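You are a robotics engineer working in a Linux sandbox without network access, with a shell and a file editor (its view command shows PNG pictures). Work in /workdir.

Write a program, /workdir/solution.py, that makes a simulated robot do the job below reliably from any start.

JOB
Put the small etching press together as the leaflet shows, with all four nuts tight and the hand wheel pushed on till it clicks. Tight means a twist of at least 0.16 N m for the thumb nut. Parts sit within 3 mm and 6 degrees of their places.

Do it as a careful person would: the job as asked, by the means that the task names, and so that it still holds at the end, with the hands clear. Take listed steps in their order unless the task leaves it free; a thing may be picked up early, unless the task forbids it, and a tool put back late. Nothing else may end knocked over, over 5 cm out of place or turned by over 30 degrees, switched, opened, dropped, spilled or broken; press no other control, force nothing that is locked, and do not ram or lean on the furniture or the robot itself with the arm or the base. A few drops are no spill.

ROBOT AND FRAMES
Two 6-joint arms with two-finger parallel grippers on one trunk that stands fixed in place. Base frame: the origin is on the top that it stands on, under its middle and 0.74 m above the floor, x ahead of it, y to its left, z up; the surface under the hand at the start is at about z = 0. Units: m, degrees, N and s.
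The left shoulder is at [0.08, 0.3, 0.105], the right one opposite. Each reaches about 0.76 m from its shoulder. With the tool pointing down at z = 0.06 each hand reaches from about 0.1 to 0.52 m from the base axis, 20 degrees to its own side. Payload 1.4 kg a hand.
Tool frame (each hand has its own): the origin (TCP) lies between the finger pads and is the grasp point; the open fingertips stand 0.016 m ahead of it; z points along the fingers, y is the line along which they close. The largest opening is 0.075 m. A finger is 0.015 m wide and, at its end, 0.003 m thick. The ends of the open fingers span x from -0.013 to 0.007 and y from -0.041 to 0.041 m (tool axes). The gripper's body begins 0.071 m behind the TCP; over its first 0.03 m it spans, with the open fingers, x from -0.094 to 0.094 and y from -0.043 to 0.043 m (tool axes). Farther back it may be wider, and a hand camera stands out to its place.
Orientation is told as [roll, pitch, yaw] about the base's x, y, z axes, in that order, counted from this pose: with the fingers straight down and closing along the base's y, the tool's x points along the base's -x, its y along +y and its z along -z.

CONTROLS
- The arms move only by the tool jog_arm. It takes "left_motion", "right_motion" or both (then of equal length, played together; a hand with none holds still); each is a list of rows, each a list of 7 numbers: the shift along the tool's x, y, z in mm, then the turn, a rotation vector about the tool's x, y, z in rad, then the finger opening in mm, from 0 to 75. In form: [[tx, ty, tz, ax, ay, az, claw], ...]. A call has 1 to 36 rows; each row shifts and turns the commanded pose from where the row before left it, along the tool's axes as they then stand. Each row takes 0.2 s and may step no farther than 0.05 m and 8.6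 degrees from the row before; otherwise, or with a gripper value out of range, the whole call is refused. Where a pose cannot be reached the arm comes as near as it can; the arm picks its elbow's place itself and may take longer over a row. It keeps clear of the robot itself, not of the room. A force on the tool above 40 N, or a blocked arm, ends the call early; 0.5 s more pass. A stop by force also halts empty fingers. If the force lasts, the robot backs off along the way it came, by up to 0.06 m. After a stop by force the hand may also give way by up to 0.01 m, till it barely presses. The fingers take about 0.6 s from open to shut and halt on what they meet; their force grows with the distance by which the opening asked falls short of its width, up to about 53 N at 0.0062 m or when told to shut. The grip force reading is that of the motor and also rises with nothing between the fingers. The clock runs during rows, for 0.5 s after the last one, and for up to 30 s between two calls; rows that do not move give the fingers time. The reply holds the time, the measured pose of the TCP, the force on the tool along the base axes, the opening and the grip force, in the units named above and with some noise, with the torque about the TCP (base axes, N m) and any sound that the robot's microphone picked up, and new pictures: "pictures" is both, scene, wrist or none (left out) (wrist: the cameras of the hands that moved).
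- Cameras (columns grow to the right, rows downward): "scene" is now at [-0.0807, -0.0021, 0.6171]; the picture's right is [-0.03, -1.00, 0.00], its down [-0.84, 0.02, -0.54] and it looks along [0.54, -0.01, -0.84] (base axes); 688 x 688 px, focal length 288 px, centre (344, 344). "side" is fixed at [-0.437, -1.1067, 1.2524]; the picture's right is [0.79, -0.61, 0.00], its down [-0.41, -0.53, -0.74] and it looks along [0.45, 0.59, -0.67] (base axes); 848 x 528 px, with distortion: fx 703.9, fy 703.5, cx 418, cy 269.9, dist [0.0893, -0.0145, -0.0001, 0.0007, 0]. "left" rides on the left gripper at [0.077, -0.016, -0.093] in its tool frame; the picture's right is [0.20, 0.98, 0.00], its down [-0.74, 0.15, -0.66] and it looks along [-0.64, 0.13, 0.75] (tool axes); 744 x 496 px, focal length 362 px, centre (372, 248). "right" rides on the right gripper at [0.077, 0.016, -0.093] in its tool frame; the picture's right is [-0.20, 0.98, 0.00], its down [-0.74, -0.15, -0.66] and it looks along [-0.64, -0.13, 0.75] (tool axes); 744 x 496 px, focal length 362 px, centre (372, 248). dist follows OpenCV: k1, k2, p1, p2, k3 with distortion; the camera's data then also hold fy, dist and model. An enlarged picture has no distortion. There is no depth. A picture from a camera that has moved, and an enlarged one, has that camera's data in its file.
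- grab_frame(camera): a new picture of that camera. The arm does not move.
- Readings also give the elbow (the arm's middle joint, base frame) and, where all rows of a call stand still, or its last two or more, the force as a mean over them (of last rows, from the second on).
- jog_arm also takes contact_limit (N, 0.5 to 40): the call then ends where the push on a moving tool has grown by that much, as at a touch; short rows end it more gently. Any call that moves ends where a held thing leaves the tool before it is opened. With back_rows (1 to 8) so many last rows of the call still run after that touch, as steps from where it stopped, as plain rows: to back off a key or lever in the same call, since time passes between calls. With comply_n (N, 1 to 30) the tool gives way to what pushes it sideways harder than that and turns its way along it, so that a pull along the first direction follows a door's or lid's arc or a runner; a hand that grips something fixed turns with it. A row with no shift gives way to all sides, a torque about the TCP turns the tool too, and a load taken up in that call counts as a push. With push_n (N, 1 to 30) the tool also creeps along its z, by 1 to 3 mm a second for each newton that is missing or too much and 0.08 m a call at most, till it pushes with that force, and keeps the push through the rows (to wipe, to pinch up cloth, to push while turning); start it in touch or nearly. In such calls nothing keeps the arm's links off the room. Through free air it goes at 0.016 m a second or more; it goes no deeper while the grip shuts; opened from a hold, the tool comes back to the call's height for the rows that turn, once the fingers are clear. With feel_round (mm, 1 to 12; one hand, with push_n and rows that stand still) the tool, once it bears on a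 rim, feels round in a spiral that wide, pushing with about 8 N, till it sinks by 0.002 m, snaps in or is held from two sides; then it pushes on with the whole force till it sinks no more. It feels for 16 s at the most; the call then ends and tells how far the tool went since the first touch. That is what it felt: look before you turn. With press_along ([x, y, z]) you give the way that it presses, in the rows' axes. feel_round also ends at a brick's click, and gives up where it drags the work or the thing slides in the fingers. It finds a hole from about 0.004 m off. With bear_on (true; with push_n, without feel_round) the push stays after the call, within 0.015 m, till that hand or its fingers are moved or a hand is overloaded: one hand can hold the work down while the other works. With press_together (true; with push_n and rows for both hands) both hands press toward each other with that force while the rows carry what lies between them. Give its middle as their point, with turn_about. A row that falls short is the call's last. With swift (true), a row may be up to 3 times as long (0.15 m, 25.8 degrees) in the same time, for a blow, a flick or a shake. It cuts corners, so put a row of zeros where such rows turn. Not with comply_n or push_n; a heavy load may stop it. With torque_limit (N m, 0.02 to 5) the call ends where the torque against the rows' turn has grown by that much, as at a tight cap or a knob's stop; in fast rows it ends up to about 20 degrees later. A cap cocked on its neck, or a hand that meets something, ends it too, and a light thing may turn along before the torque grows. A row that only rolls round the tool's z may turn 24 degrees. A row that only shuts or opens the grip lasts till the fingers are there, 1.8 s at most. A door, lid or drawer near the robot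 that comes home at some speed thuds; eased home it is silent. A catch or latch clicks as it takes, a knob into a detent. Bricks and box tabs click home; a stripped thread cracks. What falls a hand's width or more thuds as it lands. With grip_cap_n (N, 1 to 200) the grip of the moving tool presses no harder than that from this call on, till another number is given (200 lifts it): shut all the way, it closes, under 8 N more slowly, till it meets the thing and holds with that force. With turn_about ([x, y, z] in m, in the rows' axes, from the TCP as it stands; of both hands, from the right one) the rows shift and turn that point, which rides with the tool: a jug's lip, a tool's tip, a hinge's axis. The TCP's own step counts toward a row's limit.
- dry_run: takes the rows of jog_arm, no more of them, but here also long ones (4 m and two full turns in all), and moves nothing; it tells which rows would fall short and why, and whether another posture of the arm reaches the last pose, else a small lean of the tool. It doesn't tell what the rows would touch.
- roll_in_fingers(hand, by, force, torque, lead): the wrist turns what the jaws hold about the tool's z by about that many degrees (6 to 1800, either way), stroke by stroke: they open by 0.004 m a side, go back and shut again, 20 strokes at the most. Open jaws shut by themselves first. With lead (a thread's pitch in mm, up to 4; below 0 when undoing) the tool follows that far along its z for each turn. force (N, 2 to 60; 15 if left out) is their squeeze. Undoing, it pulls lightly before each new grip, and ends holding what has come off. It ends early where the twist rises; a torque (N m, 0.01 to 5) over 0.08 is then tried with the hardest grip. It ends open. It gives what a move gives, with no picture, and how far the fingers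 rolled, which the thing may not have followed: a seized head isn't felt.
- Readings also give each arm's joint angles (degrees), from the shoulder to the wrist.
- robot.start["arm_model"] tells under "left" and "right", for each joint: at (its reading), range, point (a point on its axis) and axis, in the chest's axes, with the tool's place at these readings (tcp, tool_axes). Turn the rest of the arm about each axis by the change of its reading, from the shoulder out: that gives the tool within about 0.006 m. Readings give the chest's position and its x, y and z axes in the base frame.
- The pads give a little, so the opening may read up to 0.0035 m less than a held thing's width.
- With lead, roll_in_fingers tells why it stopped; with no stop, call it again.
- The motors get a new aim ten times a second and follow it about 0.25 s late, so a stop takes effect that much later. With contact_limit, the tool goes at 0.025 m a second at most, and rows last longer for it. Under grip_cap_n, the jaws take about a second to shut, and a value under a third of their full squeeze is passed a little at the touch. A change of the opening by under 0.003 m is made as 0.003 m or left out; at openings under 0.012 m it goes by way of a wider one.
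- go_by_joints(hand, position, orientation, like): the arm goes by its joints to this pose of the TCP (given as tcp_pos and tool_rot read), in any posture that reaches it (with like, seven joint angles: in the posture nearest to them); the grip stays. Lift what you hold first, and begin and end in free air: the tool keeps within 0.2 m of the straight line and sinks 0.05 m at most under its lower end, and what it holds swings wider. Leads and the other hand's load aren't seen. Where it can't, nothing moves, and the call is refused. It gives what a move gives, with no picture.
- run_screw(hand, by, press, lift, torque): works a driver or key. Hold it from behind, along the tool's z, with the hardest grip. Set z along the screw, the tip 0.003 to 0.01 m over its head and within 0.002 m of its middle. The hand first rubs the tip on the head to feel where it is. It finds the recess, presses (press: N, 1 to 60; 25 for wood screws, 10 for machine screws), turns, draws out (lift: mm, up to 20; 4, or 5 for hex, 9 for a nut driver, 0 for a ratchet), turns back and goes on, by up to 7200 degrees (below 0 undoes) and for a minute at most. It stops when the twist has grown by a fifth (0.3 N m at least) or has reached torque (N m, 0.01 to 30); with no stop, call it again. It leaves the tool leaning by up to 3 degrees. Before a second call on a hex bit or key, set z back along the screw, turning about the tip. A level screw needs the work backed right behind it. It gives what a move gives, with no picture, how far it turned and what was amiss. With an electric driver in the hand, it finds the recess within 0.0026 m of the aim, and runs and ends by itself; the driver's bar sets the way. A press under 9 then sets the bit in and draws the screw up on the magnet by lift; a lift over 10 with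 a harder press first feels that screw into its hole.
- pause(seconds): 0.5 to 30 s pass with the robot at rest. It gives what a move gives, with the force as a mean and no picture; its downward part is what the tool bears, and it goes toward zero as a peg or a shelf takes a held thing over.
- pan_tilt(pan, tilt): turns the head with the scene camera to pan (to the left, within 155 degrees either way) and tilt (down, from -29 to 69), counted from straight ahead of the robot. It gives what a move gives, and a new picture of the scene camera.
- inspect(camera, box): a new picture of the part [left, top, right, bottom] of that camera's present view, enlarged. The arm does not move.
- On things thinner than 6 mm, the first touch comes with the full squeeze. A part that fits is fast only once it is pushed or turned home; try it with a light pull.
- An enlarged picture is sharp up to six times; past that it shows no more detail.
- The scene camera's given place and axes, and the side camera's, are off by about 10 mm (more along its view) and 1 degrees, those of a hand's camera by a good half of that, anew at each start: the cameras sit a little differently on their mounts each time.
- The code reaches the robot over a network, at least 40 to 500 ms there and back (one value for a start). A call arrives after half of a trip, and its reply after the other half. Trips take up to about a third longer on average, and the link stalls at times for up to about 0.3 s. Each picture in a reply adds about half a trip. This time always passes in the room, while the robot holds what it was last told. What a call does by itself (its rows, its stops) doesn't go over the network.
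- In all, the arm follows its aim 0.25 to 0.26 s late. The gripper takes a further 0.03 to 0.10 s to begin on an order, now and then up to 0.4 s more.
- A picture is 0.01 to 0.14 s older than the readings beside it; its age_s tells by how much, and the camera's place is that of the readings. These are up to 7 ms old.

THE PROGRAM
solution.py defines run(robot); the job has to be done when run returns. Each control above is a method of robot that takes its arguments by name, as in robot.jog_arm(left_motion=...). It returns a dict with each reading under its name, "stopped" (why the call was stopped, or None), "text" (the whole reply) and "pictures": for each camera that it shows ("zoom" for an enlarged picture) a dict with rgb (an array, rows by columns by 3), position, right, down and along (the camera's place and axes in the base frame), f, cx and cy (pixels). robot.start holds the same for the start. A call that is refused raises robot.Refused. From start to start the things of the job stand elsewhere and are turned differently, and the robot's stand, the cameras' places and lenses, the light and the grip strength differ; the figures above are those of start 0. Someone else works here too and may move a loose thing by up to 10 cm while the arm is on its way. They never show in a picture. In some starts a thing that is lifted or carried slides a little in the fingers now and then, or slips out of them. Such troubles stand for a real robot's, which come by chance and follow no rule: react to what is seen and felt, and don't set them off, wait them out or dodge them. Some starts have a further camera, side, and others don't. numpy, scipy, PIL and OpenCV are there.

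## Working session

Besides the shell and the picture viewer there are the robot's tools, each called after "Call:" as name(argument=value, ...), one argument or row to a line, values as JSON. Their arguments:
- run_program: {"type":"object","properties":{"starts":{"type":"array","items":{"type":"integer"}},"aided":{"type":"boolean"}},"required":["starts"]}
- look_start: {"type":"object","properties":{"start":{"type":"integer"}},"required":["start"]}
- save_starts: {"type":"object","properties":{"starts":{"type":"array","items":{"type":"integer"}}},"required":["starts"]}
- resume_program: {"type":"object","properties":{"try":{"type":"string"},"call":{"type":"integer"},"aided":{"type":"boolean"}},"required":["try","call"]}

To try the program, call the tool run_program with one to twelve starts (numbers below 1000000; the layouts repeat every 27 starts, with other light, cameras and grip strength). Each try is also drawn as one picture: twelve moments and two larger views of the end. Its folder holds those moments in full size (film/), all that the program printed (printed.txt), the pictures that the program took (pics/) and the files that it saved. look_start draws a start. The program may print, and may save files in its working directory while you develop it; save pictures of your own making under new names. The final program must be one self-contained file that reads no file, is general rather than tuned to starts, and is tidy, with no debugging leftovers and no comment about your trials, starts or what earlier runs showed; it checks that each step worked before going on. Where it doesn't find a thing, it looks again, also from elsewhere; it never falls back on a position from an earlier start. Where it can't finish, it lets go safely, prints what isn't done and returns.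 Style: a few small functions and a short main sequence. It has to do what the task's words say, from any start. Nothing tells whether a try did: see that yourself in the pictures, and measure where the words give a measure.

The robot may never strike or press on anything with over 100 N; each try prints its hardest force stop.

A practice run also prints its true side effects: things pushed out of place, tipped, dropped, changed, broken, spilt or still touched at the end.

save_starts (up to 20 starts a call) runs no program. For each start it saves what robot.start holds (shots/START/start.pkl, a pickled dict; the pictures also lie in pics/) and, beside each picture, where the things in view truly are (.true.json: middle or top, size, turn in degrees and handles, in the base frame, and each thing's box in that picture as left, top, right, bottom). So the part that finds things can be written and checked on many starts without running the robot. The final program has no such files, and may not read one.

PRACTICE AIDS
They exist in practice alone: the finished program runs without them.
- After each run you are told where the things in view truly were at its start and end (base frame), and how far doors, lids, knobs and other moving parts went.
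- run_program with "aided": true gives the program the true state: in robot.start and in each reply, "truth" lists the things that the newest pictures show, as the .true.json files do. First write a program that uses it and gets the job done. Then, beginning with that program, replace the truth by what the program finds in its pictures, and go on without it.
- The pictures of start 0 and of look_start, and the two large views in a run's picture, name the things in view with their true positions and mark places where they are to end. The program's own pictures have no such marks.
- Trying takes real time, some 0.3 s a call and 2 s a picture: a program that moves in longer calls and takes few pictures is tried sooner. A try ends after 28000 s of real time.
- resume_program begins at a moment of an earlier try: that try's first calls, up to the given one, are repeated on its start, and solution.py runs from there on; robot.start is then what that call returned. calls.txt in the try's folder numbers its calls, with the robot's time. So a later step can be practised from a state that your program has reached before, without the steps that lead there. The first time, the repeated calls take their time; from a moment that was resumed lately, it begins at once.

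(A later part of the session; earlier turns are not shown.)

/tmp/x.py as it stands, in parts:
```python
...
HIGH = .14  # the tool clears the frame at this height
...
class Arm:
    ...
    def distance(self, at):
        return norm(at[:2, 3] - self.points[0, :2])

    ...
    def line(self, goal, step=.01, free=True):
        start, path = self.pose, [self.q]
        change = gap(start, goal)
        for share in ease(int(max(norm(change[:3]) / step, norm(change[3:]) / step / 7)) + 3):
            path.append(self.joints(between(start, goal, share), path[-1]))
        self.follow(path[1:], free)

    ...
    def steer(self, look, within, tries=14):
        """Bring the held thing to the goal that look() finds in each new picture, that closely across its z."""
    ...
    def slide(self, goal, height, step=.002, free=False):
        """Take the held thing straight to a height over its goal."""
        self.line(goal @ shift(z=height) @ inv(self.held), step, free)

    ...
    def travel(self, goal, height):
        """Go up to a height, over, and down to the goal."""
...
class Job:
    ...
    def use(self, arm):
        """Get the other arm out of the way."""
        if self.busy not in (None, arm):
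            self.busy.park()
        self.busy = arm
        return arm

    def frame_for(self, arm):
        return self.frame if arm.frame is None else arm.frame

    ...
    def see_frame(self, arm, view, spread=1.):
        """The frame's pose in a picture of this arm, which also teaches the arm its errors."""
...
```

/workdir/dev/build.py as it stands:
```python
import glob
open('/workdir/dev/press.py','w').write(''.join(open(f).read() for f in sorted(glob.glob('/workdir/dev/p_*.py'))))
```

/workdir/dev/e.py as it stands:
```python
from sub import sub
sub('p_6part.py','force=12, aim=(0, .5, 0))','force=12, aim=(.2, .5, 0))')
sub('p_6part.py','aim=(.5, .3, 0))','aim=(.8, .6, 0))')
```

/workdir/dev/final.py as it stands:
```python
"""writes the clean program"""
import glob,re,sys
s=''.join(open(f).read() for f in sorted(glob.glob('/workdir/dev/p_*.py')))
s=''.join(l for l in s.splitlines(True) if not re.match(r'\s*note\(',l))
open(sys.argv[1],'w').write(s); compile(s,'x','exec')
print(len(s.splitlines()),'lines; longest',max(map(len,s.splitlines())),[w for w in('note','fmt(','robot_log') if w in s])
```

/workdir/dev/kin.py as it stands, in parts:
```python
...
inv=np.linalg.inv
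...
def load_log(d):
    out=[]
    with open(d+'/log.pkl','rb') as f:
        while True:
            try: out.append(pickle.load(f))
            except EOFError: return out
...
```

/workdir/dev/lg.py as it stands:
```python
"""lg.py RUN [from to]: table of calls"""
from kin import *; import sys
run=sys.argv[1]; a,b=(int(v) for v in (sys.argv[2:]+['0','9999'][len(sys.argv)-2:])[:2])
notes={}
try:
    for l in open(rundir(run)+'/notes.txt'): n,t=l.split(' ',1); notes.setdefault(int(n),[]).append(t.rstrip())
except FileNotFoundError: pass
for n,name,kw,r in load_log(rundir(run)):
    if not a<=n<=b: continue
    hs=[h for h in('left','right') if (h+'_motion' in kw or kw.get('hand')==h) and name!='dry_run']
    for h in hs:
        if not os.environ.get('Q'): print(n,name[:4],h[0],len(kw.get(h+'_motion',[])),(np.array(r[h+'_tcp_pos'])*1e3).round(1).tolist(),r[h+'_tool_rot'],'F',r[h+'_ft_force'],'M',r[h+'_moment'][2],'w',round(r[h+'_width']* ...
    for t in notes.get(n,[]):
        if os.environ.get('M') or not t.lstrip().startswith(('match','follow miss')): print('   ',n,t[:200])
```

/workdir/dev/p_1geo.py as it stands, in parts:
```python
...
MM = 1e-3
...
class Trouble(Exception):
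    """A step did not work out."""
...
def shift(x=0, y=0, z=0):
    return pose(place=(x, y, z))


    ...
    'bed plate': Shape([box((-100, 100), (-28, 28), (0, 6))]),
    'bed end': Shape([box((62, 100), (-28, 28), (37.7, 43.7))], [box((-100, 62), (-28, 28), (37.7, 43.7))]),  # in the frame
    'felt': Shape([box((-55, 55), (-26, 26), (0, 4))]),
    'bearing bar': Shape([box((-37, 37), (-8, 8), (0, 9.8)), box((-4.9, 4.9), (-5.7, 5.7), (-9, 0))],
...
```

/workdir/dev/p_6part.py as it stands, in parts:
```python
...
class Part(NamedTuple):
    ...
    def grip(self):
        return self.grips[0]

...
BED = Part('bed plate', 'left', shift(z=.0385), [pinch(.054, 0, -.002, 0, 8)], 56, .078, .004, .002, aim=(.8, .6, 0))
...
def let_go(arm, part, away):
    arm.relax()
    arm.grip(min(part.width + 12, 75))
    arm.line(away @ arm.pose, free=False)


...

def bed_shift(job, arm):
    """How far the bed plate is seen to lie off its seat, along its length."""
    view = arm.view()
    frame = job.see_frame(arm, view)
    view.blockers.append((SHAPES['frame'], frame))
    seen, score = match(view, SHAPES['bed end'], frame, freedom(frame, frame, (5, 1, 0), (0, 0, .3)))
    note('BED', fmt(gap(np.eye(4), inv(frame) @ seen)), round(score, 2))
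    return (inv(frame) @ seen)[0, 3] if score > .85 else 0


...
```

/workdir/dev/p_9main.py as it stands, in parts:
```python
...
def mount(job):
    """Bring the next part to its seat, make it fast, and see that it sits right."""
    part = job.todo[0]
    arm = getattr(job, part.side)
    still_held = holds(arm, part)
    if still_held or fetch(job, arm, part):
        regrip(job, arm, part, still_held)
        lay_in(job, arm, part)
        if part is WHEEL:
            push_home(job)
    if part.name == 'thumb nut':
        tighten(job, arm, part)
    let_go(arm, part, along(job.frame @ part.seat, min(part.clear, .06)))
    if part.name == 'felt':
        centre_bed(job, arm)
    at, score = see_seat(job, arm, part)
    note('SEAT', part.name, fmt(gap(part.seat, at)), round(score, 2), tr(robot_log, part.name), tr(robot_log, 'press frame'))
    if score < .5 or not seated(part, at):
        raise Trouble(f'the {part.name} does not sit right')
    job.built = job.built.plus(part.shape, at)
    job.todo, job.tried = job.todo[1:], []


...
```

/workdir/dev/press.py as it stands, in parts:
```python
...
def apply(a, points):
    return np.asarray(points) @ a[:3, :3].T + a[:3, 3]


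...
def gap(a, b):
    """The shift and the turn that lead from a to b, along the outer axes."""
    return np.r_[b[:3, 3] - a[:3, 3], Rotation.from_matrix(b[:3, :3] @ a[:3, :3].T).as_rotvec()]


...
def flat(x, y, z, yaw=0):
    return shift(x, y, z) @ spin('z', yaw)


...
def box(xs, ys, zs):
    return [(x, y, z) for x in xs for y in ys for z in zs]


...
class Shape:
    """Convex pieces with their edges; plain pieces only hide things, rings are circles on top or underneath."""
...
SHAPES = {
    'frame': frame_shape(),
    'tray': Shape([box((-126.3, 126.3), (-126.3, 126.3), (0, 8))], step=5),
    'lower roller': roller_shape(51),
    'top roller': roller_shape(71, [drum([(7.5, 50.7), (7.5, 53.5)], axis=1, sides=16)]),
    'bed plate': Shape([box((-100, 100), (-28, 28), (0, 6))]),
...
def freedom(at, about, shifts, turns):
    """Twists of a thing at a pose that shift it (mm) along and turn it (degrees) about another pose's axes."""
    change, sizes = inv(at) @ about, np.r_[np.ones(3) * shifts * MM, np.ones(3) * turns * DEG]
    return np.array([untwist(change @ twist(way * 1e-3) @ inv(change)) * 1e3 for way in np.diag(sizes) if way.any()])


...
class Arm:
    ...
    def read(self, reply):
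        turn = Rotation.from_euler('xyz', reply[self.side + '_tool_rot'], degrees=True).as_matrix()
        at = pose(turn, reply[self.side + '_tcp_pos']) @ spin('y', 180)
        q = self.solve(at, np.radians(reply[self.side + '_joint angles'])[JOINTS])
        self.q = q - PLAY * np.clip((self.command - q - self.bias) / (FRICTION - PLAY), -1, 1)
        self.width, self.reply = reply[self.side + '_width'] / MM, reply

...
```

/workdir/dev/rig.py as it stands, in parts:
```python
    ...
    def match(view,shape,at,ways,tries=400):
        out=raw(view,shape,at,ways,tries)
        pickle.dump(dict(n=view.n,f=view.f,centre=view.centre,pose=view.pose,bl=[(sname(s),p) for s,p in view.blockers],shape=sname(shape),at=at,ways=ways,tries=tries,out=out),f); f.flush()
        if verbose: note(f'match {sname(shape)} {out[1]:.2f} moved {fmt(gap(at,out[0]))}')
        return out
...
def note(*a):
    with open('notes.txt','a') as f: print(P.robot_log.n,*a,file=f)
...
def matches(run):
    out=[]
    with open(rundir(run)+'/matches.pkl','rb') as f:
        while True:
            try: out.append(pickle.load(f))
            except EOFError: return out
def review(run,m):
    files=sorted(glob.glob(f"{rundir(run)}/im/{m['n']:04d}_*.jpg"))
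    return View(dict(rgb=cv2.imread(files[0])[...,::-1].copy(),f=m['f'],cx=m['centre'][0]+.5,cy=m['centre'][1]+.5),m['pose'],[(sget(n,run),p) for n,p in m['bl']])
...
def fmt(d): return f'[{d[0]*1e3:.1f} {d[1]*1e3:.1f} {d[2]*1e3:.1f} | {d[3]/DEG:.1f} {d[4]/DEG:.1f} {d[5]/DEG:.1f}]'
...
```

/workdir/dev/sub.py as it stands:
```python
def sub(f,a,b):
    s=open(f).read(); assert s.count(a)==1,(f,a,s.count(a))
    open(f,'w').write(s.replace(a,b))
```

```bash
cd /workdir/dev; cat > bd.py <<'E'
from rig import *; import re
END=Shape([box((30,55),(-26,26),(44,48))],[box((-55,30),(-26,26),(44,48))]); A=[]
def one(run,m,fr,T=None):
    v=review(run,m); v.blockers=v.blockers[:1]+[(SHAPES['frame'],fr)]
    seen,sc=match(v,END,fr,freedom(fr,fr,(5,1.5,0),(0,0,1)),400); e=gap(np.eye(4),inv(fr)@seen); t=''
    g={x['name']:x for x in T or []}
    if 'felt pad' in g and 'press frame' in g:
        f=g['press frame']; l=apply(inv(flat(*f['centre'][:2],0,f['yaw']+180)),g['felt pad']['centre'])*1e3; t=l[:2].round(1); A.append(l[:2]-e[:2]*1e3)
    print(run,m['n'],fmt(e),round(sc,2),t)
for d in sorted(glob.glob('/workdir/runs/0[2-3]*')):
    run=str(int(d[14:17]))+'.'+d[23:]
    try: N=open(d+'/notes.txt').read(); n=int(re.findall(r'(\d+) SEAT felt',N)[0])
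    except Exception: continue
    if not 28<=int(d[14:17])<37: continue
    m=[m for m in matches(run) if m['n']==n][-1]
    one(run,m,m['bl'][-1][1],[r for k,_,_,r in load_log(d) if k==n][0].get('truth'))
print(np.mean(A,0),np.std(A,0))
for run in ('46.122','44.123'):
  for m in matches(run):
    if m['shape']=='bed end': one(run,m,m['bl'][-1][1])
E
python3 bd.py
```

```text
28.2 250 [0.8 -0.1 0.0 | 0.0 -0.0 -0.3] 1.0 [1. 0.]
28.5 180 [-1.7 -0.3 0.0 | 0.0 -0.0 -0.0] 1.0 [-1. -1.]
28.6 196 [-0.5 -0.1 0.0 | 0.0 0.0 -0.4] 1.0 [-1. -0.]
28.7 188 [-0.3 0.5 -0.0 | -0.0 0.0 -0.2] 1.0 [-0.1  1. ]
28.8 258 [-1.1 0.4 0.0 | 0.0 -0.0 -0.3] 1.0 [-2.  0.]
28.9 182 [-0.5 -0.4 0.0 | 0.0 -0.0 -0.1] 1.0 [0. 0.]
30.59 174 [-1.1 0.7 0.0 | 0.0 0.0 -0.1] 1.0 [-2.   1.1]
30.63 243 [-0.3 2.0 0.0 | 0.0 -0.0 0.3] 1.0 [-1.  2.]
30.64 248 [-1.4 0.0 -0.0 | -0.0 0.0 -0.2] 1.0 [-2.   0.1]
30.65 181 [-1.7 0.5 -0.0 | 0.0 0.0 -0.2] 1.0 [-2.  1.]
30.66 275 [-0.7 0.3 -0.0 | -0.0 -0.0 -0.1] 1.0 [-0.1  1. ]
30.67 197 [-2.8 0.7 0.0 | -0.0 -0.0 0.1] 1.0 [-3.   0.9]
32.81 195 [-1.1 0.4 0.0 | -0.0 0.0 0.1] 1.0 [-1.  0.]
32.82 194 [-1.7 1.2 0.0 | -0.0 0.0 0.2] 1.0 [-2.  1.]
32.84 487 [-1.6 0.5 0.0 | 0.0 -0.0 0.3] 1.0 [-2.  1.]
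32.85 178 [-1.2 0.3 -0.0 | 0.0 -0.0 0.1] 1.0 [-2. -0.]
32.87 278 [-0.9 -0.2 0.0 | -0.0 -0.0 -0.3] 1.0 [-1.  0.]
32.88 268 [-1.5 0.2 -0.0 | -0.0 -0.0 -0.2] 1.0 [-2. -0.]
34.41 223 [0.2 0.5 -0.0 | 0.0 -0.0 -0.1] 1.0 [0.1 1. ]
34.42 180 [-0.6 0.3 -0.0 | -0.0 -0.0 -0.1] 1.0 [0. 1.]
34.43 346 [-0.8 -0.8 0.0 | 0.0 -0.0 -0.1] 1.0 [-2. -1.]
34.46 348 [-1.0 0.3 0.0 | -0.0 -0.0 0.3] 1.0 [-1.9  1.1]
[-0.25292034  0.15140407] [0.53970754 0.40456619]
46.122 6 [2.0 -0.4 0.0 | 0.0 0.0 0.0] 1.0 
46.122 13 [1.6 -0.2 -0.0 | 0.0 -0.0 0.2] 0.9 
46.122 15 [-1.2 -0.5 0.0 | -0.0 0.0 0.6] 0.76 
46.122 24 [-1.8 -0.4 0.0 | -0.0 -0.0 0.2] 1.0 
46.122 29 [-1.8 -0.3 -0.0 | -0.0 -0.0 0.1] 1.0 
46.122 42 [-1.6 -0.2 0.0 | 0.0 0.0 -0.3] 0.88 
46.122 44 [2.3 -0.3 0.0 | 0.0 0.0 -0.1] 0.86 
46.122 53 [2.6 -0.5 0.0 | -0.0 0.0 -0.1] 1.0 
46.122 58 [2.5 -0.3 0.0 | 0.0 0.0 -0.2] 1.0 
46.122 65 [3.1 -0.5 0.0 | 0.0 0.0 -0.4] 0.74 
46.122 67 [3.5 -0.4 -0.0 | 0.0 -0.0 -0.5] 0.94 
46.122 69 [4.0 -0.3 0.0 | 0.0 -0.0 -0.8] 0.96 
46.122 71 [4.8 -0.2 0.0 | 0.0 -0.0 -0.8] 0.96 
46.122 80 [4.6 -0.7 0.0 | -0.0 -0.0 -0.2] 1.0 
46.122 85 [4.4 -0.6 0.0 | 0.0 0.0 -0.2] 1.0 
46.122 92 [4.2 -0.6 0.0 | 0.0 -0.0 -0.1] 0.74 
46.122 94 [3.2 -0.7 -0.0 | 0.0 0.0 -0.1] 0.9 
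46.122 96 [2.8 -0.9 -0.0 | -0.0 -0.0 0.2] 0.9 
46.122 98 [2.2 -0.8 0.0 | 0.0 0.0 -0.0] 1.0 
46.122 107 [1.9 -0.6 0.0 | -0.0 0.0 -0.3] 1.0 
44.123 43 [-3.6 1.2 0.0 | 0.0 0.0 -0.5] 1.0 
44.123 58 [0.1 0.8 0.0 | -0.0 -0.0 -0.5] 1.0 
44.123 153 [-1.2 0.7 0.0 | 0.0 -0.0 -0.1] 1.0 
44.123 234 [0.4 0.2 0.0 | 0.0 -0.0 0.1] 1.0 
```

```bash
cd /workdir/dev; python3 - <<'E'
from sub import sub
sub('p_1geo.py',"    'bed end': Shape([box((62, 100), (-28, 28), (37.7, 43.7))], [box((-100, 62), (-28, 28), (37.7, 43.7))]),  # in the frame\n","")
s=open('p_6part.py').read(); i=s.index('def bed_shift(')
s=s[:i].rstrip('\n')+'''


# ---------------------------------------------------------------- the bed plate, which rolls at a touch

ENDS = [Shape([box((a, b), (-y, y), z)], [box((-b, a), (-y, y), z)])  # of the bed plate and the felt, in the frame
        for a, b, y, z in ((62, 100, 28, (37.7, 43.7)), (30, 55, 26, (44.3, 48.3)))]


def bed_shifts(job, arm):
    """How far the bed plate and the felt are seen to lie off their seats, along the frame."""
    view = arm.view()
    frame = job.see_frame(arm, view)
    view.blockers.append((SHAPES['frame'], frame))
    fits = [match(view, end, frame, freedom(frame, frame, (5, 1.2, 0), (0, 0, .6))) for end in ENDS]
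    note('BED', *[(fmt(gap(np.eye(4), inv(frame) @ seen)), round(float(score), 2)) for seen, score in fits])
    return np.array([(inv(frame) @ seen)[0, 3] for seen, score in fits if score > .7] or [0])


def slide_bed(job, arm, off):
    """Grip the bed plate and push it along, harder each time, till it and the felt are seen in the middle."""
    above = arm.steer(lambda: job.see_frame(arm, arm.view()) @ shift(z=.05), 1.5 * MM, 5)
    arm.slide(above, -.05, .006, True)
    arm.grip(0)
    goal = arm.pose
    try:
        for _ in range(5):
            if abs(off) > .7 * MM:
                goal = shift(*above[:3, 0] * -off) @ goal
                arm.line(goal, MM, False)
                off = bed_shifts(job, arm).mean()
    finally:
        let_go(arm, BED, shift(z=.05))


def centre_bed(job, arm=None):
    """See that the bed plate lies in the middle with the felt on it, and slide it back there if it does not."""
    arm = job.use(arm or min(job.arms, key=lambda arm: arm.distance(job.frame)))
    arm.grip(BED.width + 12)
    arm.held = inv(shift(x=.004) @ BED.seat @ BED.grip)
    for _ in range(5):
        arm.travel(job.frame_for(arm) @ shift(z=.07) @ inv(arm.held), HIGH)
        offs = bed_shifts(job, arm)
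        if np.abs(offs).max() < 2 * MM or abs(offs.mean()) < MM:
            return
        slide_bed(job, arm, offs.mean())
    raise Trouble('the bed plate does not stay in the middle')


'''
open('p_6part.py','w').write(s)
E
python3 build.py; python3 final.py /tmp/x.py; python3 -c "import press"; mkdir -p old47; cp p_*.py old47/; cp full.py ../solution.py; python3 -c "print([(s,s%27) for s in (131,135,138,150,151,155,158,144)])"
```

```text
1590 lines; longest 124 ['note']
[(131, 23), (135, 0), (138, 3), (150, 15), (151, 16), (155, 20), (158, 23), (144, 9)]
```

```bash
cd /workdir/dev; python3 - <<'E'
from sub import sub
f='p_6part.py'
sub(f,'''def bed_shifts(job, arm):
    """How far the bed plate and the felt are seen to lie off their seats, along the frame."""''','''def bed_shifts(job, arm, ends):
    """How far these ends are seen to lie off their places, along the frame."""''')
sub(f,"for end in ENDS]","for end in ends]")
sub(f,'''def slide_bed(job, arm, off):
    """Grip the bed plate and push it along, harder each time, till it and the felt are seen in the middle."""''','''def slide_bed(job, arm, ends, off):
    """Grip the bed plate and push it along, harder each time, till the ends are seen in their places."""''')
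sub(f,"off = bed_shifts(job, arm).mean()","off = bed_shifts(job, arm, ends).mean()")
sub(f,"def centre_bed(job, arm=None):","def centre_bed(job, arm=None, ends=ENDS):")
sub(f,"offs = bed_shifts(job, arm)\n","offs = bed_shifts(job, arm, ends)\n")
sub(f,"slide_bed(job, arm, offs.mean())","slide_bed(job, arm, ends, offs.mean())")
sub('p_9main.py',"centre_bed(job, arm)\n","centre_bed(job, arm, ENDS[:1])\n")
E
python3 build.py; python3 final.py /tmp/x.py; python3 -c "import press"; cp p_*.py old47/; cp full.py ../solution.py
```

```text
1590 lines; longest 124 ['note']
```

Call:
run_program(
  starts=[135,138,150,151,155,158],
)

```text
start 135: the program ran to its end; ended at 2645 s after 1221 calls; force stops 0; side effects: none; picture: runs/047_start135/film.png
truly, at the start (base frame, m): press frame middle [0.338, 0.038, 0.05], turned -142.0 degrees; lower roller middle [0.325, 0.25, 0.019], turned -93.0 degrees; bed plate middle [0.449, 0.314, 0.016], turned -93.0 degrees; felt pad middle [0.295, -0.19, 0.015], turned -90.0 degrees; top roller middle [0.32, 0.325, 0.019], turned -93.0 degrees; bearing bar middle [0.375, -0.17, 0.016], turned -90.0 degrees; bearing bar middle [0.44, -0.17, 0.016], turned -90.0 degrees; thumb nut middle [0.475, -0.396, 0.007], turned -137.0 degrees; thumb nut middle [0.355, -0.453, 0.007], turned 162.0 degrees; thumb nut middle [0.466, -0.269, 0.012], turned -141.0 degrees; thumb nut middle [0.4, -0.367, 0.009], turned 139.0 degrees; hand wheel middle [0.259, -0.312, 0.02], turned -92.0 degrees; roller tray middle [0.374, 0.318, 0.007], turned -93.0 degrees; fittings tray middle [0.365, -0.23, 0.008], turned -90.0 degrees; yellow t-shirt middle [0.603, -0.371, 0.032], its own corners (two of the hem, then the upper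 outer ends) [[0.524, -0.375, 0.001], [0.596, -0.367, 0.001], [0.652, -0.469, 0.001], [0.548, -0.294, 0.001]], the middle of its top edge [0.687, -0.393, 0.005], 21% lying open; fern print tea towel middle [0.614, 0.472, 0.029], its own corners [[0.506, 0.504, 0.001], [0.582, 0.408, 0.001], [0.649, 0.411, 0.001], [0.599, 0.562, 0.001]], 22% lying open
truly, at the end (base frame, m): press frame middle [0.216, -0.037, 0.05], turned -179.0 degrees; lower roller middle [0.216, -0.037, 0.025], turned -179.0 degrees; bed plate middle [0.216, -0.037, 0.042], turned -179.0 degrees; felt pad middle [0.217, -0.038, 0.047], turned 0.0 degrees; top roller middle [0.216, -0.028, 0.062], turned -180.0 degrees; bearing bar middle [0.216, 0.004, 0.078], turned -179.0 degrees; bearing bar middle [0.217, -0.078, 0.078], turned -180.0 degrees; thumb nut middle [0.19, 0.004, 0.095], turned -88.0 degrees; thumb nut middle [0.242, 0.005, 0.095], turned -105.0 degrees; thumb nut middle [0.243, -0.077, 0.095], turned -109.0 degrees; thumb nut middle [0.191, -0.078, 0.095], turned -107.0 degrees; hand wheel middle [0.216, 0.03, 0.062], turned -2.0 degrees; roller tray middle [0.374, 0.318, 0.007], turned -93.0 degrees
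the right arm was stopped (stopped in row 5 (right hand): the held thing left the tool; the commanded pose is now the measured one); looking again
the right arm was stopped (stopped in row 7 (right hand): the held thing left the tool; the commanded pose is now the measured one); looking again
The press is put together.

start 138: the program ran to its end; ended at 2315 s after 1114 calls; force stops 0; side effects: none; picture: runs/047_start138/film.png
truly, at the start (base frame, m): press frame middle [0.38, 0.016, 0.05], turned -17.0 degrees; lower roller middle [0.324, 0.181, 0.019], turned -91.0 degrees; bed plate middle [0.445, 0.249, 0.016], turned -91.0 degrees; felt pad middle [0.295, -0.24, 0.015], turned -90.0 degrees; top roller middle [0.316, 0.256, 0.019], turned -91.0 degrees; bearing bar middle [0.375, -0.22, 0.016], turned -90.0 degrees; bearing bar middle [0.44, -0.22, 0.016], turned -90.0 degrees; thumb nut middle [0.239, -0.479, 0.007], turned 70.0 degrees; thumb nut middle [0.359, -0.416, 0.009], turned -20.0 degrees; thumb nut middle [0.226, -0.4, 0.007], turned -119.0 degrees; thumb nut middle [0.362, -0.301, 0.012], turned -78.0 degrees; hand wheel middle [0.3, -0.36, 0.02], turned -90.0 degrees; roller tray middle [0.37, 0.25, 0.007], turned -91.0 degrees; fittings tray middle [0.365, -0.28, 0.008], turned -90.0 degrees; yellow t-shirt middle [0.603, -0.421, 0.032], its own corners (two of the hem, then the upper outer ends) [[0.524, -0.425, 0.001], [0.596, -0.417, 0.001], [0.652, -0.519, 0.001], [0.548, -0.344, 0.001]], the middle of its top edge [0.687, -0.443, 0.005], 21% lying open; fern print tea towel middle [0.614, 0.422, 0.029], its own corners [[0.506, 0.454, 0.001], [0.582, 0.358, 0.001], [0.649, 0.361, 0.001], [0.599, 0.512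, 0.001]], 22% lying open
truly, at the end (base frame, m): press frame middle [0.212, -0.034, 0.05], turned 178.0 degrees; lower roller middle [0.212, -0.034, 0.025], turned 178.0 degrees; bed plate middle [0.212, -0.034, 0.042], turned -2.0 degrees; felt pad middle [0.214, -0.035, 0.047], turned 179.0 degrees; top roller middle [0.213, -0.025, 0.062], turned 179.0 degrees; bearing bar middle [0.213, 0.008, 0.078], turned 178.0 degrees; bearing bar middle [0.211, -0.075, 0.078], turned 178.0 degrees; thumb nut middle [0.237, -0.076, 0.095], turned 143.0 degrees; thumb nut middle [0.185, -0.074, 0.095], turned 114.0 degrees; thumb nut middle [0.24, 0.006, 0.095], turned -160.0 degrees; thumb nut middle [0.188, 0.008, 0.095], turned -65.0 degrees; hand wheel middle [0.214, 0.032, 0.062], turned -1.0 degrees; fittings tray middle [0.365, -0.28, 0.008], turned -90.0 degrees; roller tray middle [0.37, 0.25, 0.007], turned -91.0 degrees
the top roller is not where it was; looking again
the thumb nut is not where it was; looking again
The press is put together.

start 150: the program ran to its end; ended at 2732 s after 1217 calls; force stops 0; side effects: none; picture: runs/047_start150/film.png
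truly, at the start (base frame, m): press frame middle [0.261, 0.185, 0.05], turned -107.0 degrees; lower roller middle [0.225, 0.397, 0.019], turned -87.0 degrees; bed plate middle [0.34, 0.474, 0.016], turned -87.0 degrees; felt pad middle [0.195, -0.04, 0.015], turned -90.0 degrees; top roller middle [0.211, 0.471, 0.019], turned -87.0 degrees; bearing bar middle [0.275, -0.02, 0.016], turned -90.0 degrees; bearing bar middle [0.34, -0.02, 0.016], turned -90.0 degrees; thumb nut middle [0.345, -0.166, 0.012], turned -119.0 degrees; thumb nut middle [0.351, -0.119, 0.012], turned 27.0 degrees; thumb nut middle [0.288, -0.283, 0.007], turned 21.0 degrees; thumb nut middle [0.377, -0.251, 0.007], turned 19.0 degrees; hand wheel middle [0.088, -0.058, 0.015], turned 104.0 degrees; press leaflet middle [0.52, 0.19, 0.133], turned -90.0 degrees; yellow t-shirt middle [0.503, -0.221, 0.032], its own corners (two of the hem, then the upper outer ends) [[0.424, -0.225, 0.001], [0.496, -0.217, 0.001], [0.552, -0.319, 0.001], [0.448, -0.144, 0.001]], the middle of its top edge [0.587, -0.243, 0.005], 21% lying open; roller tray middle [0.265, 0.47, 0.007], turned -87.0 degrees; fittings tray middle [0.265, -0.08, 0.008], turned -90.0 degrees
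truly, at the end (base frame, m): press frame middle [0.267, 0.117, 0.05], turned -179.0 degrees; lower roller middle [0.267, 0.117, 0.025], turned 1.0 degrees; bed plate middle [0.267, 0.117, 0.042], turned -179.0 degrees; felt pad middle [0.268, 0.116, 0.047], turned 1.0 degrees; top roller middle [0.267, 0.126, 0.062], turned -179.0 degrees; bearing bar middle [0.267, 0.158, 0.078], turned 1.0 degrees; bearing bar middle [0.267, 0.076, 0.078], turned 1.0 degrees; thumb nut middle [0.292, 0.158, 0.095], turned -84.0 degrees; thumb nut middle [0.293, 0.076, 0.095], turned 51.0 degrees; thumb nut middle [0.24, 0.158, 0.095], turned 58.0 degrees; thumb nut middle [0.241, 0.076, 0.095], turned 52.0 degrees; hand wheel middle [0.265, 0.183, 0.062], turned -178.0 degrees; roller tray middle [0.266, 0.47, 0.007], turned -87.0 degrees; fern print tea towel middle [0.514, 0.622, 0.029], its own corners [[0.406, 0.654, 0.001], [0.482, 0.558, 0.001], [0.549, 0.561, 0.001], [0.499, 0.712, 0.001]], 22% lying open
the hand wheel is not where it was; looking again
The press is put together.

start 151: the program ran to its end; ended at 1070 s after 580 calls; force stops 0; side effects: none; picture: runs/047_start151/film.png
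truly, at the start (base frame, m): press frame middle [0.333, 0.134, 0.05], turned 9.0 degrees; lower roller middle [0.328, 0.388, 0.019], turned -89.0 degrees; bed plate middle [0.446, 0.46, 0.016], turned -89.0 degrees; felt pad middle [0.295, -0.04, 0.015], turned -90.0 degrees; top roller middle [0.317, 0.462, 0.019], turned -89.0 degrees; bearing bar middle [0.375, -0.02, 0.016], turned -90.0 degrees; bearing bar middle [0.44, -0.02, 0.016], turned -90.0 degrees; thumb nut middle [0.457, -0.267, 0.007], turned -61.0 degrees; thumb nut middle [0.361, -0.097, 0.012], turned -123.0 degrees; thumb nut middle [0.445, -0.105, 0.012], turned -90.0 degrees; thumb nut middle [0.468, -0.159, 0.012], turned -170.0 degrees; hand wheel middle [0.219, -0.165, 0.015], turned -156.0 degrees; roller tray middle [0.371, 0.459, 0.007], turned -89.0 degrees; press leaflet middle [0.611, 0.213, 0.133], turned -90.0 degrees; yellow t-shirt middle [0.603, -0.221, 0.032], its own corners (two of the hem, then the upper outer ends) [[0.524, -0.225, 0.001], [0.596, -0.217, 0.001], [0.652, -0.319, 0.001], [0.548, -0.144, 0.001]], the middle of its top edge [0.687, -0.243, 0.005], 21% lying open; fittings tray middle [0.365, -0.08, 0.008], turned -90.0 degrees
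truly, at the end (base frame, m): press frame middle [0.249, 0.1, 0.05], turned -178.0 degrees; lower roller middle [0.249, 0.1, 0.025], turned -178.0 degrees; bed plate middle [0.248, 0.1, 0.042], turned -179.0 degrees; felt pad middle [0.25, 0.099, 0.047], turned 1.0 degrees; top roller middle [0.249, 0.109, 0.062], turned -178.0 degrees; bearing bar middle [0.248, 0.141, 0.078], turned 2.0 degrees; bearing bar middle [0.444, -0.012, 0.024], turned -109.0 degrees; thumb nut middle [0.457, -0.267, 0.007], turned -61.0 degrees; thumb nut middle [0.363, -0.101, 0.012], turned -122.0 degrees; thumb nut middle [0.448, -0.107, 0.012], turned -89.0 degrees; thumb nut middle [0.472, -0.16, 0.012], turned -168.0 degrees; hand wheel middle [0.219, -0.165, 0.015], turned -156.0 degrees; roller tray middle [0.371, 0.459, 0.007], turned -89.0 degrees
the right arm was stopped (stopped in row 6 (right hand): the held thing left the tool; the commanded pose is now the measured one); looking again
the bearing bar is not where it was; looking again
the bearing bar is not where it was; looking again
the bearing bar is not where it was; looking again
the bearing bar is not where it was; looking again
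the bearing bar is not where it was; looking again
the bearing bar is not where it was; looking again
the bearing bar is not where it was; looking again
Stopped: the bearing bar is not where it was. Not done: bearing bar, thumb nut, thumb nut, thumb nut, thumb nut, hand wheel.

start 155: the program ran to its end; ended at 2637 s after 1308 calls; force stops 0; side effects: none; picture: runs/047_start155/film.png
truly, at the start (base frame, m): press frame middle [0.396, 0.194, 0.05], turned 70.0 degrees; lower roller middle [0.315, 0.399, 0.019], turned -94.0 degrees; bed plate middle [0.441, 0.459, 0.016], turned -94.0 degrees; felt pad middle [0.295, -0.04, 0.015], turned -90.0 degrees; top roller middle [0.312, 0.474, 0.019], turned -94.0 degrees; bearing bar middle [0.375, -0.02, 0.016], turned -90.0 degrees; bearing bar middle [0.44, -0.02, 0.016], turned -90.0 degrees; thumb nut middle [0.346, -0.101, 0.012], turned -11.0 degrees; thumb nut middle [0.321, -0.157, 0.012], turned -78.0 degrees; thumb nut middle [0.413, -0.148, 0.012], turned -100.0 degrees; thumb nut middle [0.461, -0.279, 0.007], turned 82.0 degrees; hand wheel middle [0.097, -0.143, 0.015], turned -3.0 degrees; roller tray middle [0.366, 0.465, 0.007], turned -94.0 degrees; yellow t-shirt middle [0.603, -0.221, 0.032], its own corners (two of the hem, then the upper outer ends) [[0.524, -0.225, 0.001], [0.596, -0.217, 0.001], [0.652, -0.319, 0.001], [0.548, -0.144, 0.001]], the middle of its top edge [0.687, -0.243, 0.005], 21% lying open; press leaflet middle [0.619, 0.185, 0.133], turned -91.0 degrees; fittings tray middle [0.365, -0.08, 0.008], turned -90.0 degrees
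truly, at the end (base frame, m): press frame middle [0.278, 0.136, 0.05], turned -180.0 degrees; lower roller middle [0.277, 0.136, 0.025], turned -180.0 degrees; bed plate middle [0.277, 0.137, 0.042], turned -179.0 degrees; felt pad middle [0.279, 0.136, 0.047], turned 0.0 degrees; top roller middle [0.277, 0.145, 0.062], turned -179.0 degrees; bearing bar middle [0.278, 0.095, 0.078], turned 1.0 degrees; bearing bar middle [0.277, 0.177, 0.078], turned 1.0 degrees; thumb nut middle [0.303, 0.178, 0.095], turned 72.0 degrees; thumb nut middle [0.251, 0.177, 0.095], turned 15.0 degrees; thumb nut middle [0.304, 0.096, 0.095], turned -25.0 degrees; thumb nut middle [0.252, 0.095, 0.095], turned -117.0 degrees; hand wheel middle [0.277, 0.202, 0.062], turned 1.0 degrees; roller tray middle [0.366, 0.465, 0.007], turned -95.0 degrees
the thumb nut is not where it was; looking again
The press is put together.

start 158: the program ran to its end; ended at 2364 s after 1031 calls; force stops 0; side effects: none; picture: runs/047_start158/film.png
truly, at the start (base frame, m): press frame middle [0.348, 0.066, 0.05], turned -20.0 degrees; lower roller middle [0.32, 0.24, 0.019], turned -90.0 degrees; bed plate middle [0.44, 0.31, 0.016], turned -90.0 degrees; felt pad middle [0.295, -0.19, 0.015], turned -90.0 degrees; top roller middle [0.31, 0.315, 0.019], turned -90.0 degrees; bearing bar middle [0.375, -0.17, 0.016], turned -90.0 degrees; bearing bar middle [0.44, -0.17, 0.016], turned -90.0 degrees; thumb nut middle [0.441, -0.342, 0.012], turned -66.0 degrees; thumb nut middle [0.442, -0.267, 0.012], turned 83.0 degrees; thumb nut middle [0.322, -0.329, 0.012], turned -150.0 degrees; thumb nut middle [0.217, -0.353, 0.007], turned 69.0 degrees; hand wheel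 middle [0.136, -0.213, 0.015], turned -118.0 degrees; roller tray middle [0.365, 0.31, 0.007], turned -90.0 degrees; fittings tray middle [0.365, -0.23, 0.008], turned -90.0 degrees; yellow t-shirt middle [0.603, -0.371, 0.032], its own corners (two of the hem, then the upper outer ends) [[0.524, -0.375, 0.001], [0.596, -0.367, 0.001], [0.652, -0.469, 0.001], [0.548, -0.294, 0.001]], the middle of its top edge [0.687, -0.393, 0.005], 21% lying open; fern print tea towel middle [0.614, 0.472, 0.029], its own corners [[0.506, 0.504, 0.001], [0.582, 0.408, 0.001], [0.649, 0.411, 0.001], [0.599, 0.562, 0.001]], 22% lying open
truly, at the end (base frame, m): press frame middle [0.197, -0.011, 0.05], turned 179.0 degrees; lower roller middle [0.196, -0.011, 0.025], turned 179.0 degrees; bed plate middle [0.197, -0.011, 0.042], turned 179.0 degrees; felt pad middle [0.198, -0.011, 0.047], turned 179.0 degrees; top roller middle [0.197, -0.002, 0.062], turned 179.0 degrees; bearing bar middle [0.196, -0.051, 0.078], turned 179.0 degrees; bearing bar middle [0.197, 0.031, 0.078], turned 179.0 degrees; thumb nut middle [0.222, -0.052, 0.095], turned 132.0 degrees; thumb nut middle [0.17, -0.051, 0.095], turned 121.0 degrees; thumb nut middle [0.172, 0.031, 0.095], turned 136.0 degrees; thumb nut middle [0.224, 0.03, 0.095], turned -142.0 degrees; hand wheel middle [0.198, 0.055, 0.062], turned 4.0 degrees; roller tray middle [0.365, 0.309, 0.007], turned -90.0 degrees
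The press is put together.
```

```bash
cd /workdir/dev; Q=1 python3 lg.py 47.151 380 470 | grep -E "SEAT|TROUBLE|STATE|SURVEY|SIZE|HELD|GRASP|LEFT" | cut -c1-210; for s in 135 138 150 151 155 158; do echo $s; grep -E "BED|SEAT (bed|felt)|LOW felt" ../runs/047_start$s/notes.txt | cut -c1-110; done
```

```text
    397 SEAT bearing bar [0.1 -0.8 -0.2 | -0.2 -0.2 -0.0] 0.9 [] []
    397 STATE mount5 703.3
    404 SURVEY [269.3 104.5 0.0 | 0.0 0.0 2.0] [35.1 11.3 0.0 | 0.0 0.0 0.0] 2 {'hand wheel': [[238.0, -160.0]], 'bearing bar': [[460.0, -18.0]], 'thumb nut': [[474.0, -262.0], [385.0, -97.0], [469.0, -103.0]
    410 SIZE bearing bar [451.2 -23.9 11.5 | -1.0 -1.2 91.2] tilt 1 slant 0
    419 GRASP bearing bar [2.3 -0.6 -0.1 | 0.3 -0.1 0.5]
    421 TROUBLE the right arm was stopped (stopped in row 6 (right hand): the held thing left the tool; the commanded pose is now the measured one)
    437 SURVEY [269.3 104.5 0.0 | 0.0 0.0 2.0] [35.1 11.3 0.0 | 0.0 0.0 0.0] 2 {'hand wheel': [[238.0, -160.0]], 'bearing bar': [[462.0, -8.0]], 'thumb nut': [[469.0, -103.0], [474.0, -262.0], [385.0, -97.0],
    442 TROUBLE the bearing bar is not where it was
    456 SURVEY [269.3 104.5 0.0 | 0.0 0.0 2.0] [35.1 11.3 0.0 | 0.0 0.0 0.0] 2 {'hand wheel': [[238.0, -160.0]], 'thumb nut': [[385.0, -97.0], [474.0, -262.0], [469.0, -103.0], [494.0, -157.0]]}
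    462 SURVEY [269.3 104.5 0.0 | 0.0 0.0 2.0] [35.1 11.3 0.0 | 0.0 0.0 0.0] 2 {'hand wheel': [[238.0, -160.0]], 'bearing bar': [[462.0, -8.0]], 'thumb nut': [[474.0, -262.0], [385.0, -97.0], [469.0, -103.0],
    467 TROUBLE the bearing bar is not where it was
135
143 SEAT bed plate [-0.1 0.3 -0.9 | 0.0 0.1 -0.0] 0.97 [] []
179 LOW felt [1.1 1.0 1.6 | 0.4 -0.2 -0.0]
189 LOW felt [-1.5 -0.5 2.0 | -0.4 0.2 0.0]
206 LOW felt [2.2 2.3 1.5 | 0.2 -0.3 -0.2]
222 LOW felt [0.9 2.1 1.5 | -0.1 -0.1 -0.1]
231 LOW felt [-0.8 3.3 1.8 | 0.3 -0.1 0.1]
244 LOW felt [3.2 3.4 1.5 | 0.6 -0.5 -0.3]
259 LOW felt [2.5 1.5 1.6 | -0.1 -0.0 -0.1]
274 LOW felt [-0.1 -0.3 2.3 | 0.5 0.8 -0.4]
284 BED ('[-0.6 0.3 0.0 | 0.0 -0.0 -0.1]', 0.98)
285 SEAT felt [-0.2 -0.2 -1.3 | 0.1 -0.1 -0.3] 1.0 [] []
1208 BED ('[-0.6 -0.5 0.0 | 0.0 0.0 -0.3]', 1.0) ('[0.7 -0.8 0.0 | -0.0 0.0 -0.4]', 0.98)
138
209 SEAT bed plate [0.0 0.8 -1.4 | -0.1 -0.4 -0.1] 1.0 [] []
243 LOW felt [0.9 0.9 2.8 | 0.2 -0.0 -0.3]
261 LOW felt [1.2 0.9 2.6 | 0.1 -0.3 0.1]
269 LOW felt [1.1 1.3 2.9 | 0.1 -0.1 -0.1]
277 LOW felt [-0.1 1.4 2.7 | 0.1 -0.2 0.2]
284 LOW felt [1.1 1.2 2.5 | 0.2 -0.4 0.2]
295 LOW felt [0.6 0.1 3.0 | 0.2 0.0 0.4]
305 BED ('[-0.3 0.7 0.0 | 0.0 0.0 -0.1]', 0.97)
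306 SEAT felt [0.7 0.0 -1.6 | 0.1 -0.2 0.3] 1.0 [] []
1101 BED ('[-0.7 0.0 -0.0 | 0.0 -0.0 -0.3]', 0.98) ('[0.9 -0.5 0.0 | 0.0 -0.0 0.0]', 0.8)
150
185 SEAT bed plate [0.1 0.9 -1.4 | 0.1 -0.2 0.0] 0.96 [] []
232 LOW felt [0.2 0.3 1.1 | 0.1 -0.2 -0.0]
242 BED ('[-0.3 0.6 -0.0 | 0.0 -0.0 0.2]', 1.0)
243 SEAT felt [-0.2 0.1 -0.7 | -0.1 -0.3 -0.1] 1.0 [] []
1205 BED ('[0.1 0.2 0.0 | 0.0 -0.0 0.4]', 1.0) ('[1.7 -1.4 0.0 | 0.0 0.0 0.0]', 0.98)
151
197 SEAT bed plate [-0.2 0.9 -1.7 | -0.1 -0.3 -0.3] 0.98 [] []
239 LOW felt [-0.7 1.3 -0.2 | -0.4 0.3 -0.1]
252 LOW felt [-0.3 1.5 -0.2 | 0.0 0.1 -0.1]
259 LOW felt [0.8 -0.4 -0.4 | -0.2 -0.1 -0.0]
269 BED ('[-1.3 -0.3 0.0 | -0.0 -0.0 -0.3]', 0.98)
270 SEAT felt [0.4 -1.2 -0.7 | -0.1 -0.3 -0.4] 1.0 [] []
155
203 SEAT bed plate [-0.6 -0.2 -1.4 | -0.0 -0.2 0.1] 0.99 [] []
238 LOW felt [0.5 -0.2 5.0 | 0.2 -0.1 0.2]
248 BED ('[-0.9 0.5 -0.0 | 0.0 0.0 0.4]', 1.0)
249 SEAT felt [0.5 -0.1 -1.1 | -0.2 -0.3 0.0] 1.0 [] []
1296 BED ('[-0.9 0.5 0.0 | -0.0 -0.0 0.4]', 1.0) ('[1.2 -0.6 0.0 | -0.0 0.0 0.1]', 1.0)
158
187 SEAT bed plate [0.2 0.6 -1.7 | -0.1 -0.4 0.3] 0.99 [] []
227 LOW felt [0.2 -0.2 2.4 | 0.2 -0.2 -0.1]
237 BED ('[-0.3 0.6 0.0 | 0.0 0.0 0.2]', 1.0)
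238 SEAT felt [0.3 -0.1 -1.0 | 0.2 -0.2 0.0] 1.0 [] []
1018 BED ('[-0.3 -0.4 0.0 | 0.0 -0.0 0.0]', 0.98) ('[1.2 -0.5 0.0 | -0.0 0.0 -0.2]', 0.92)
```

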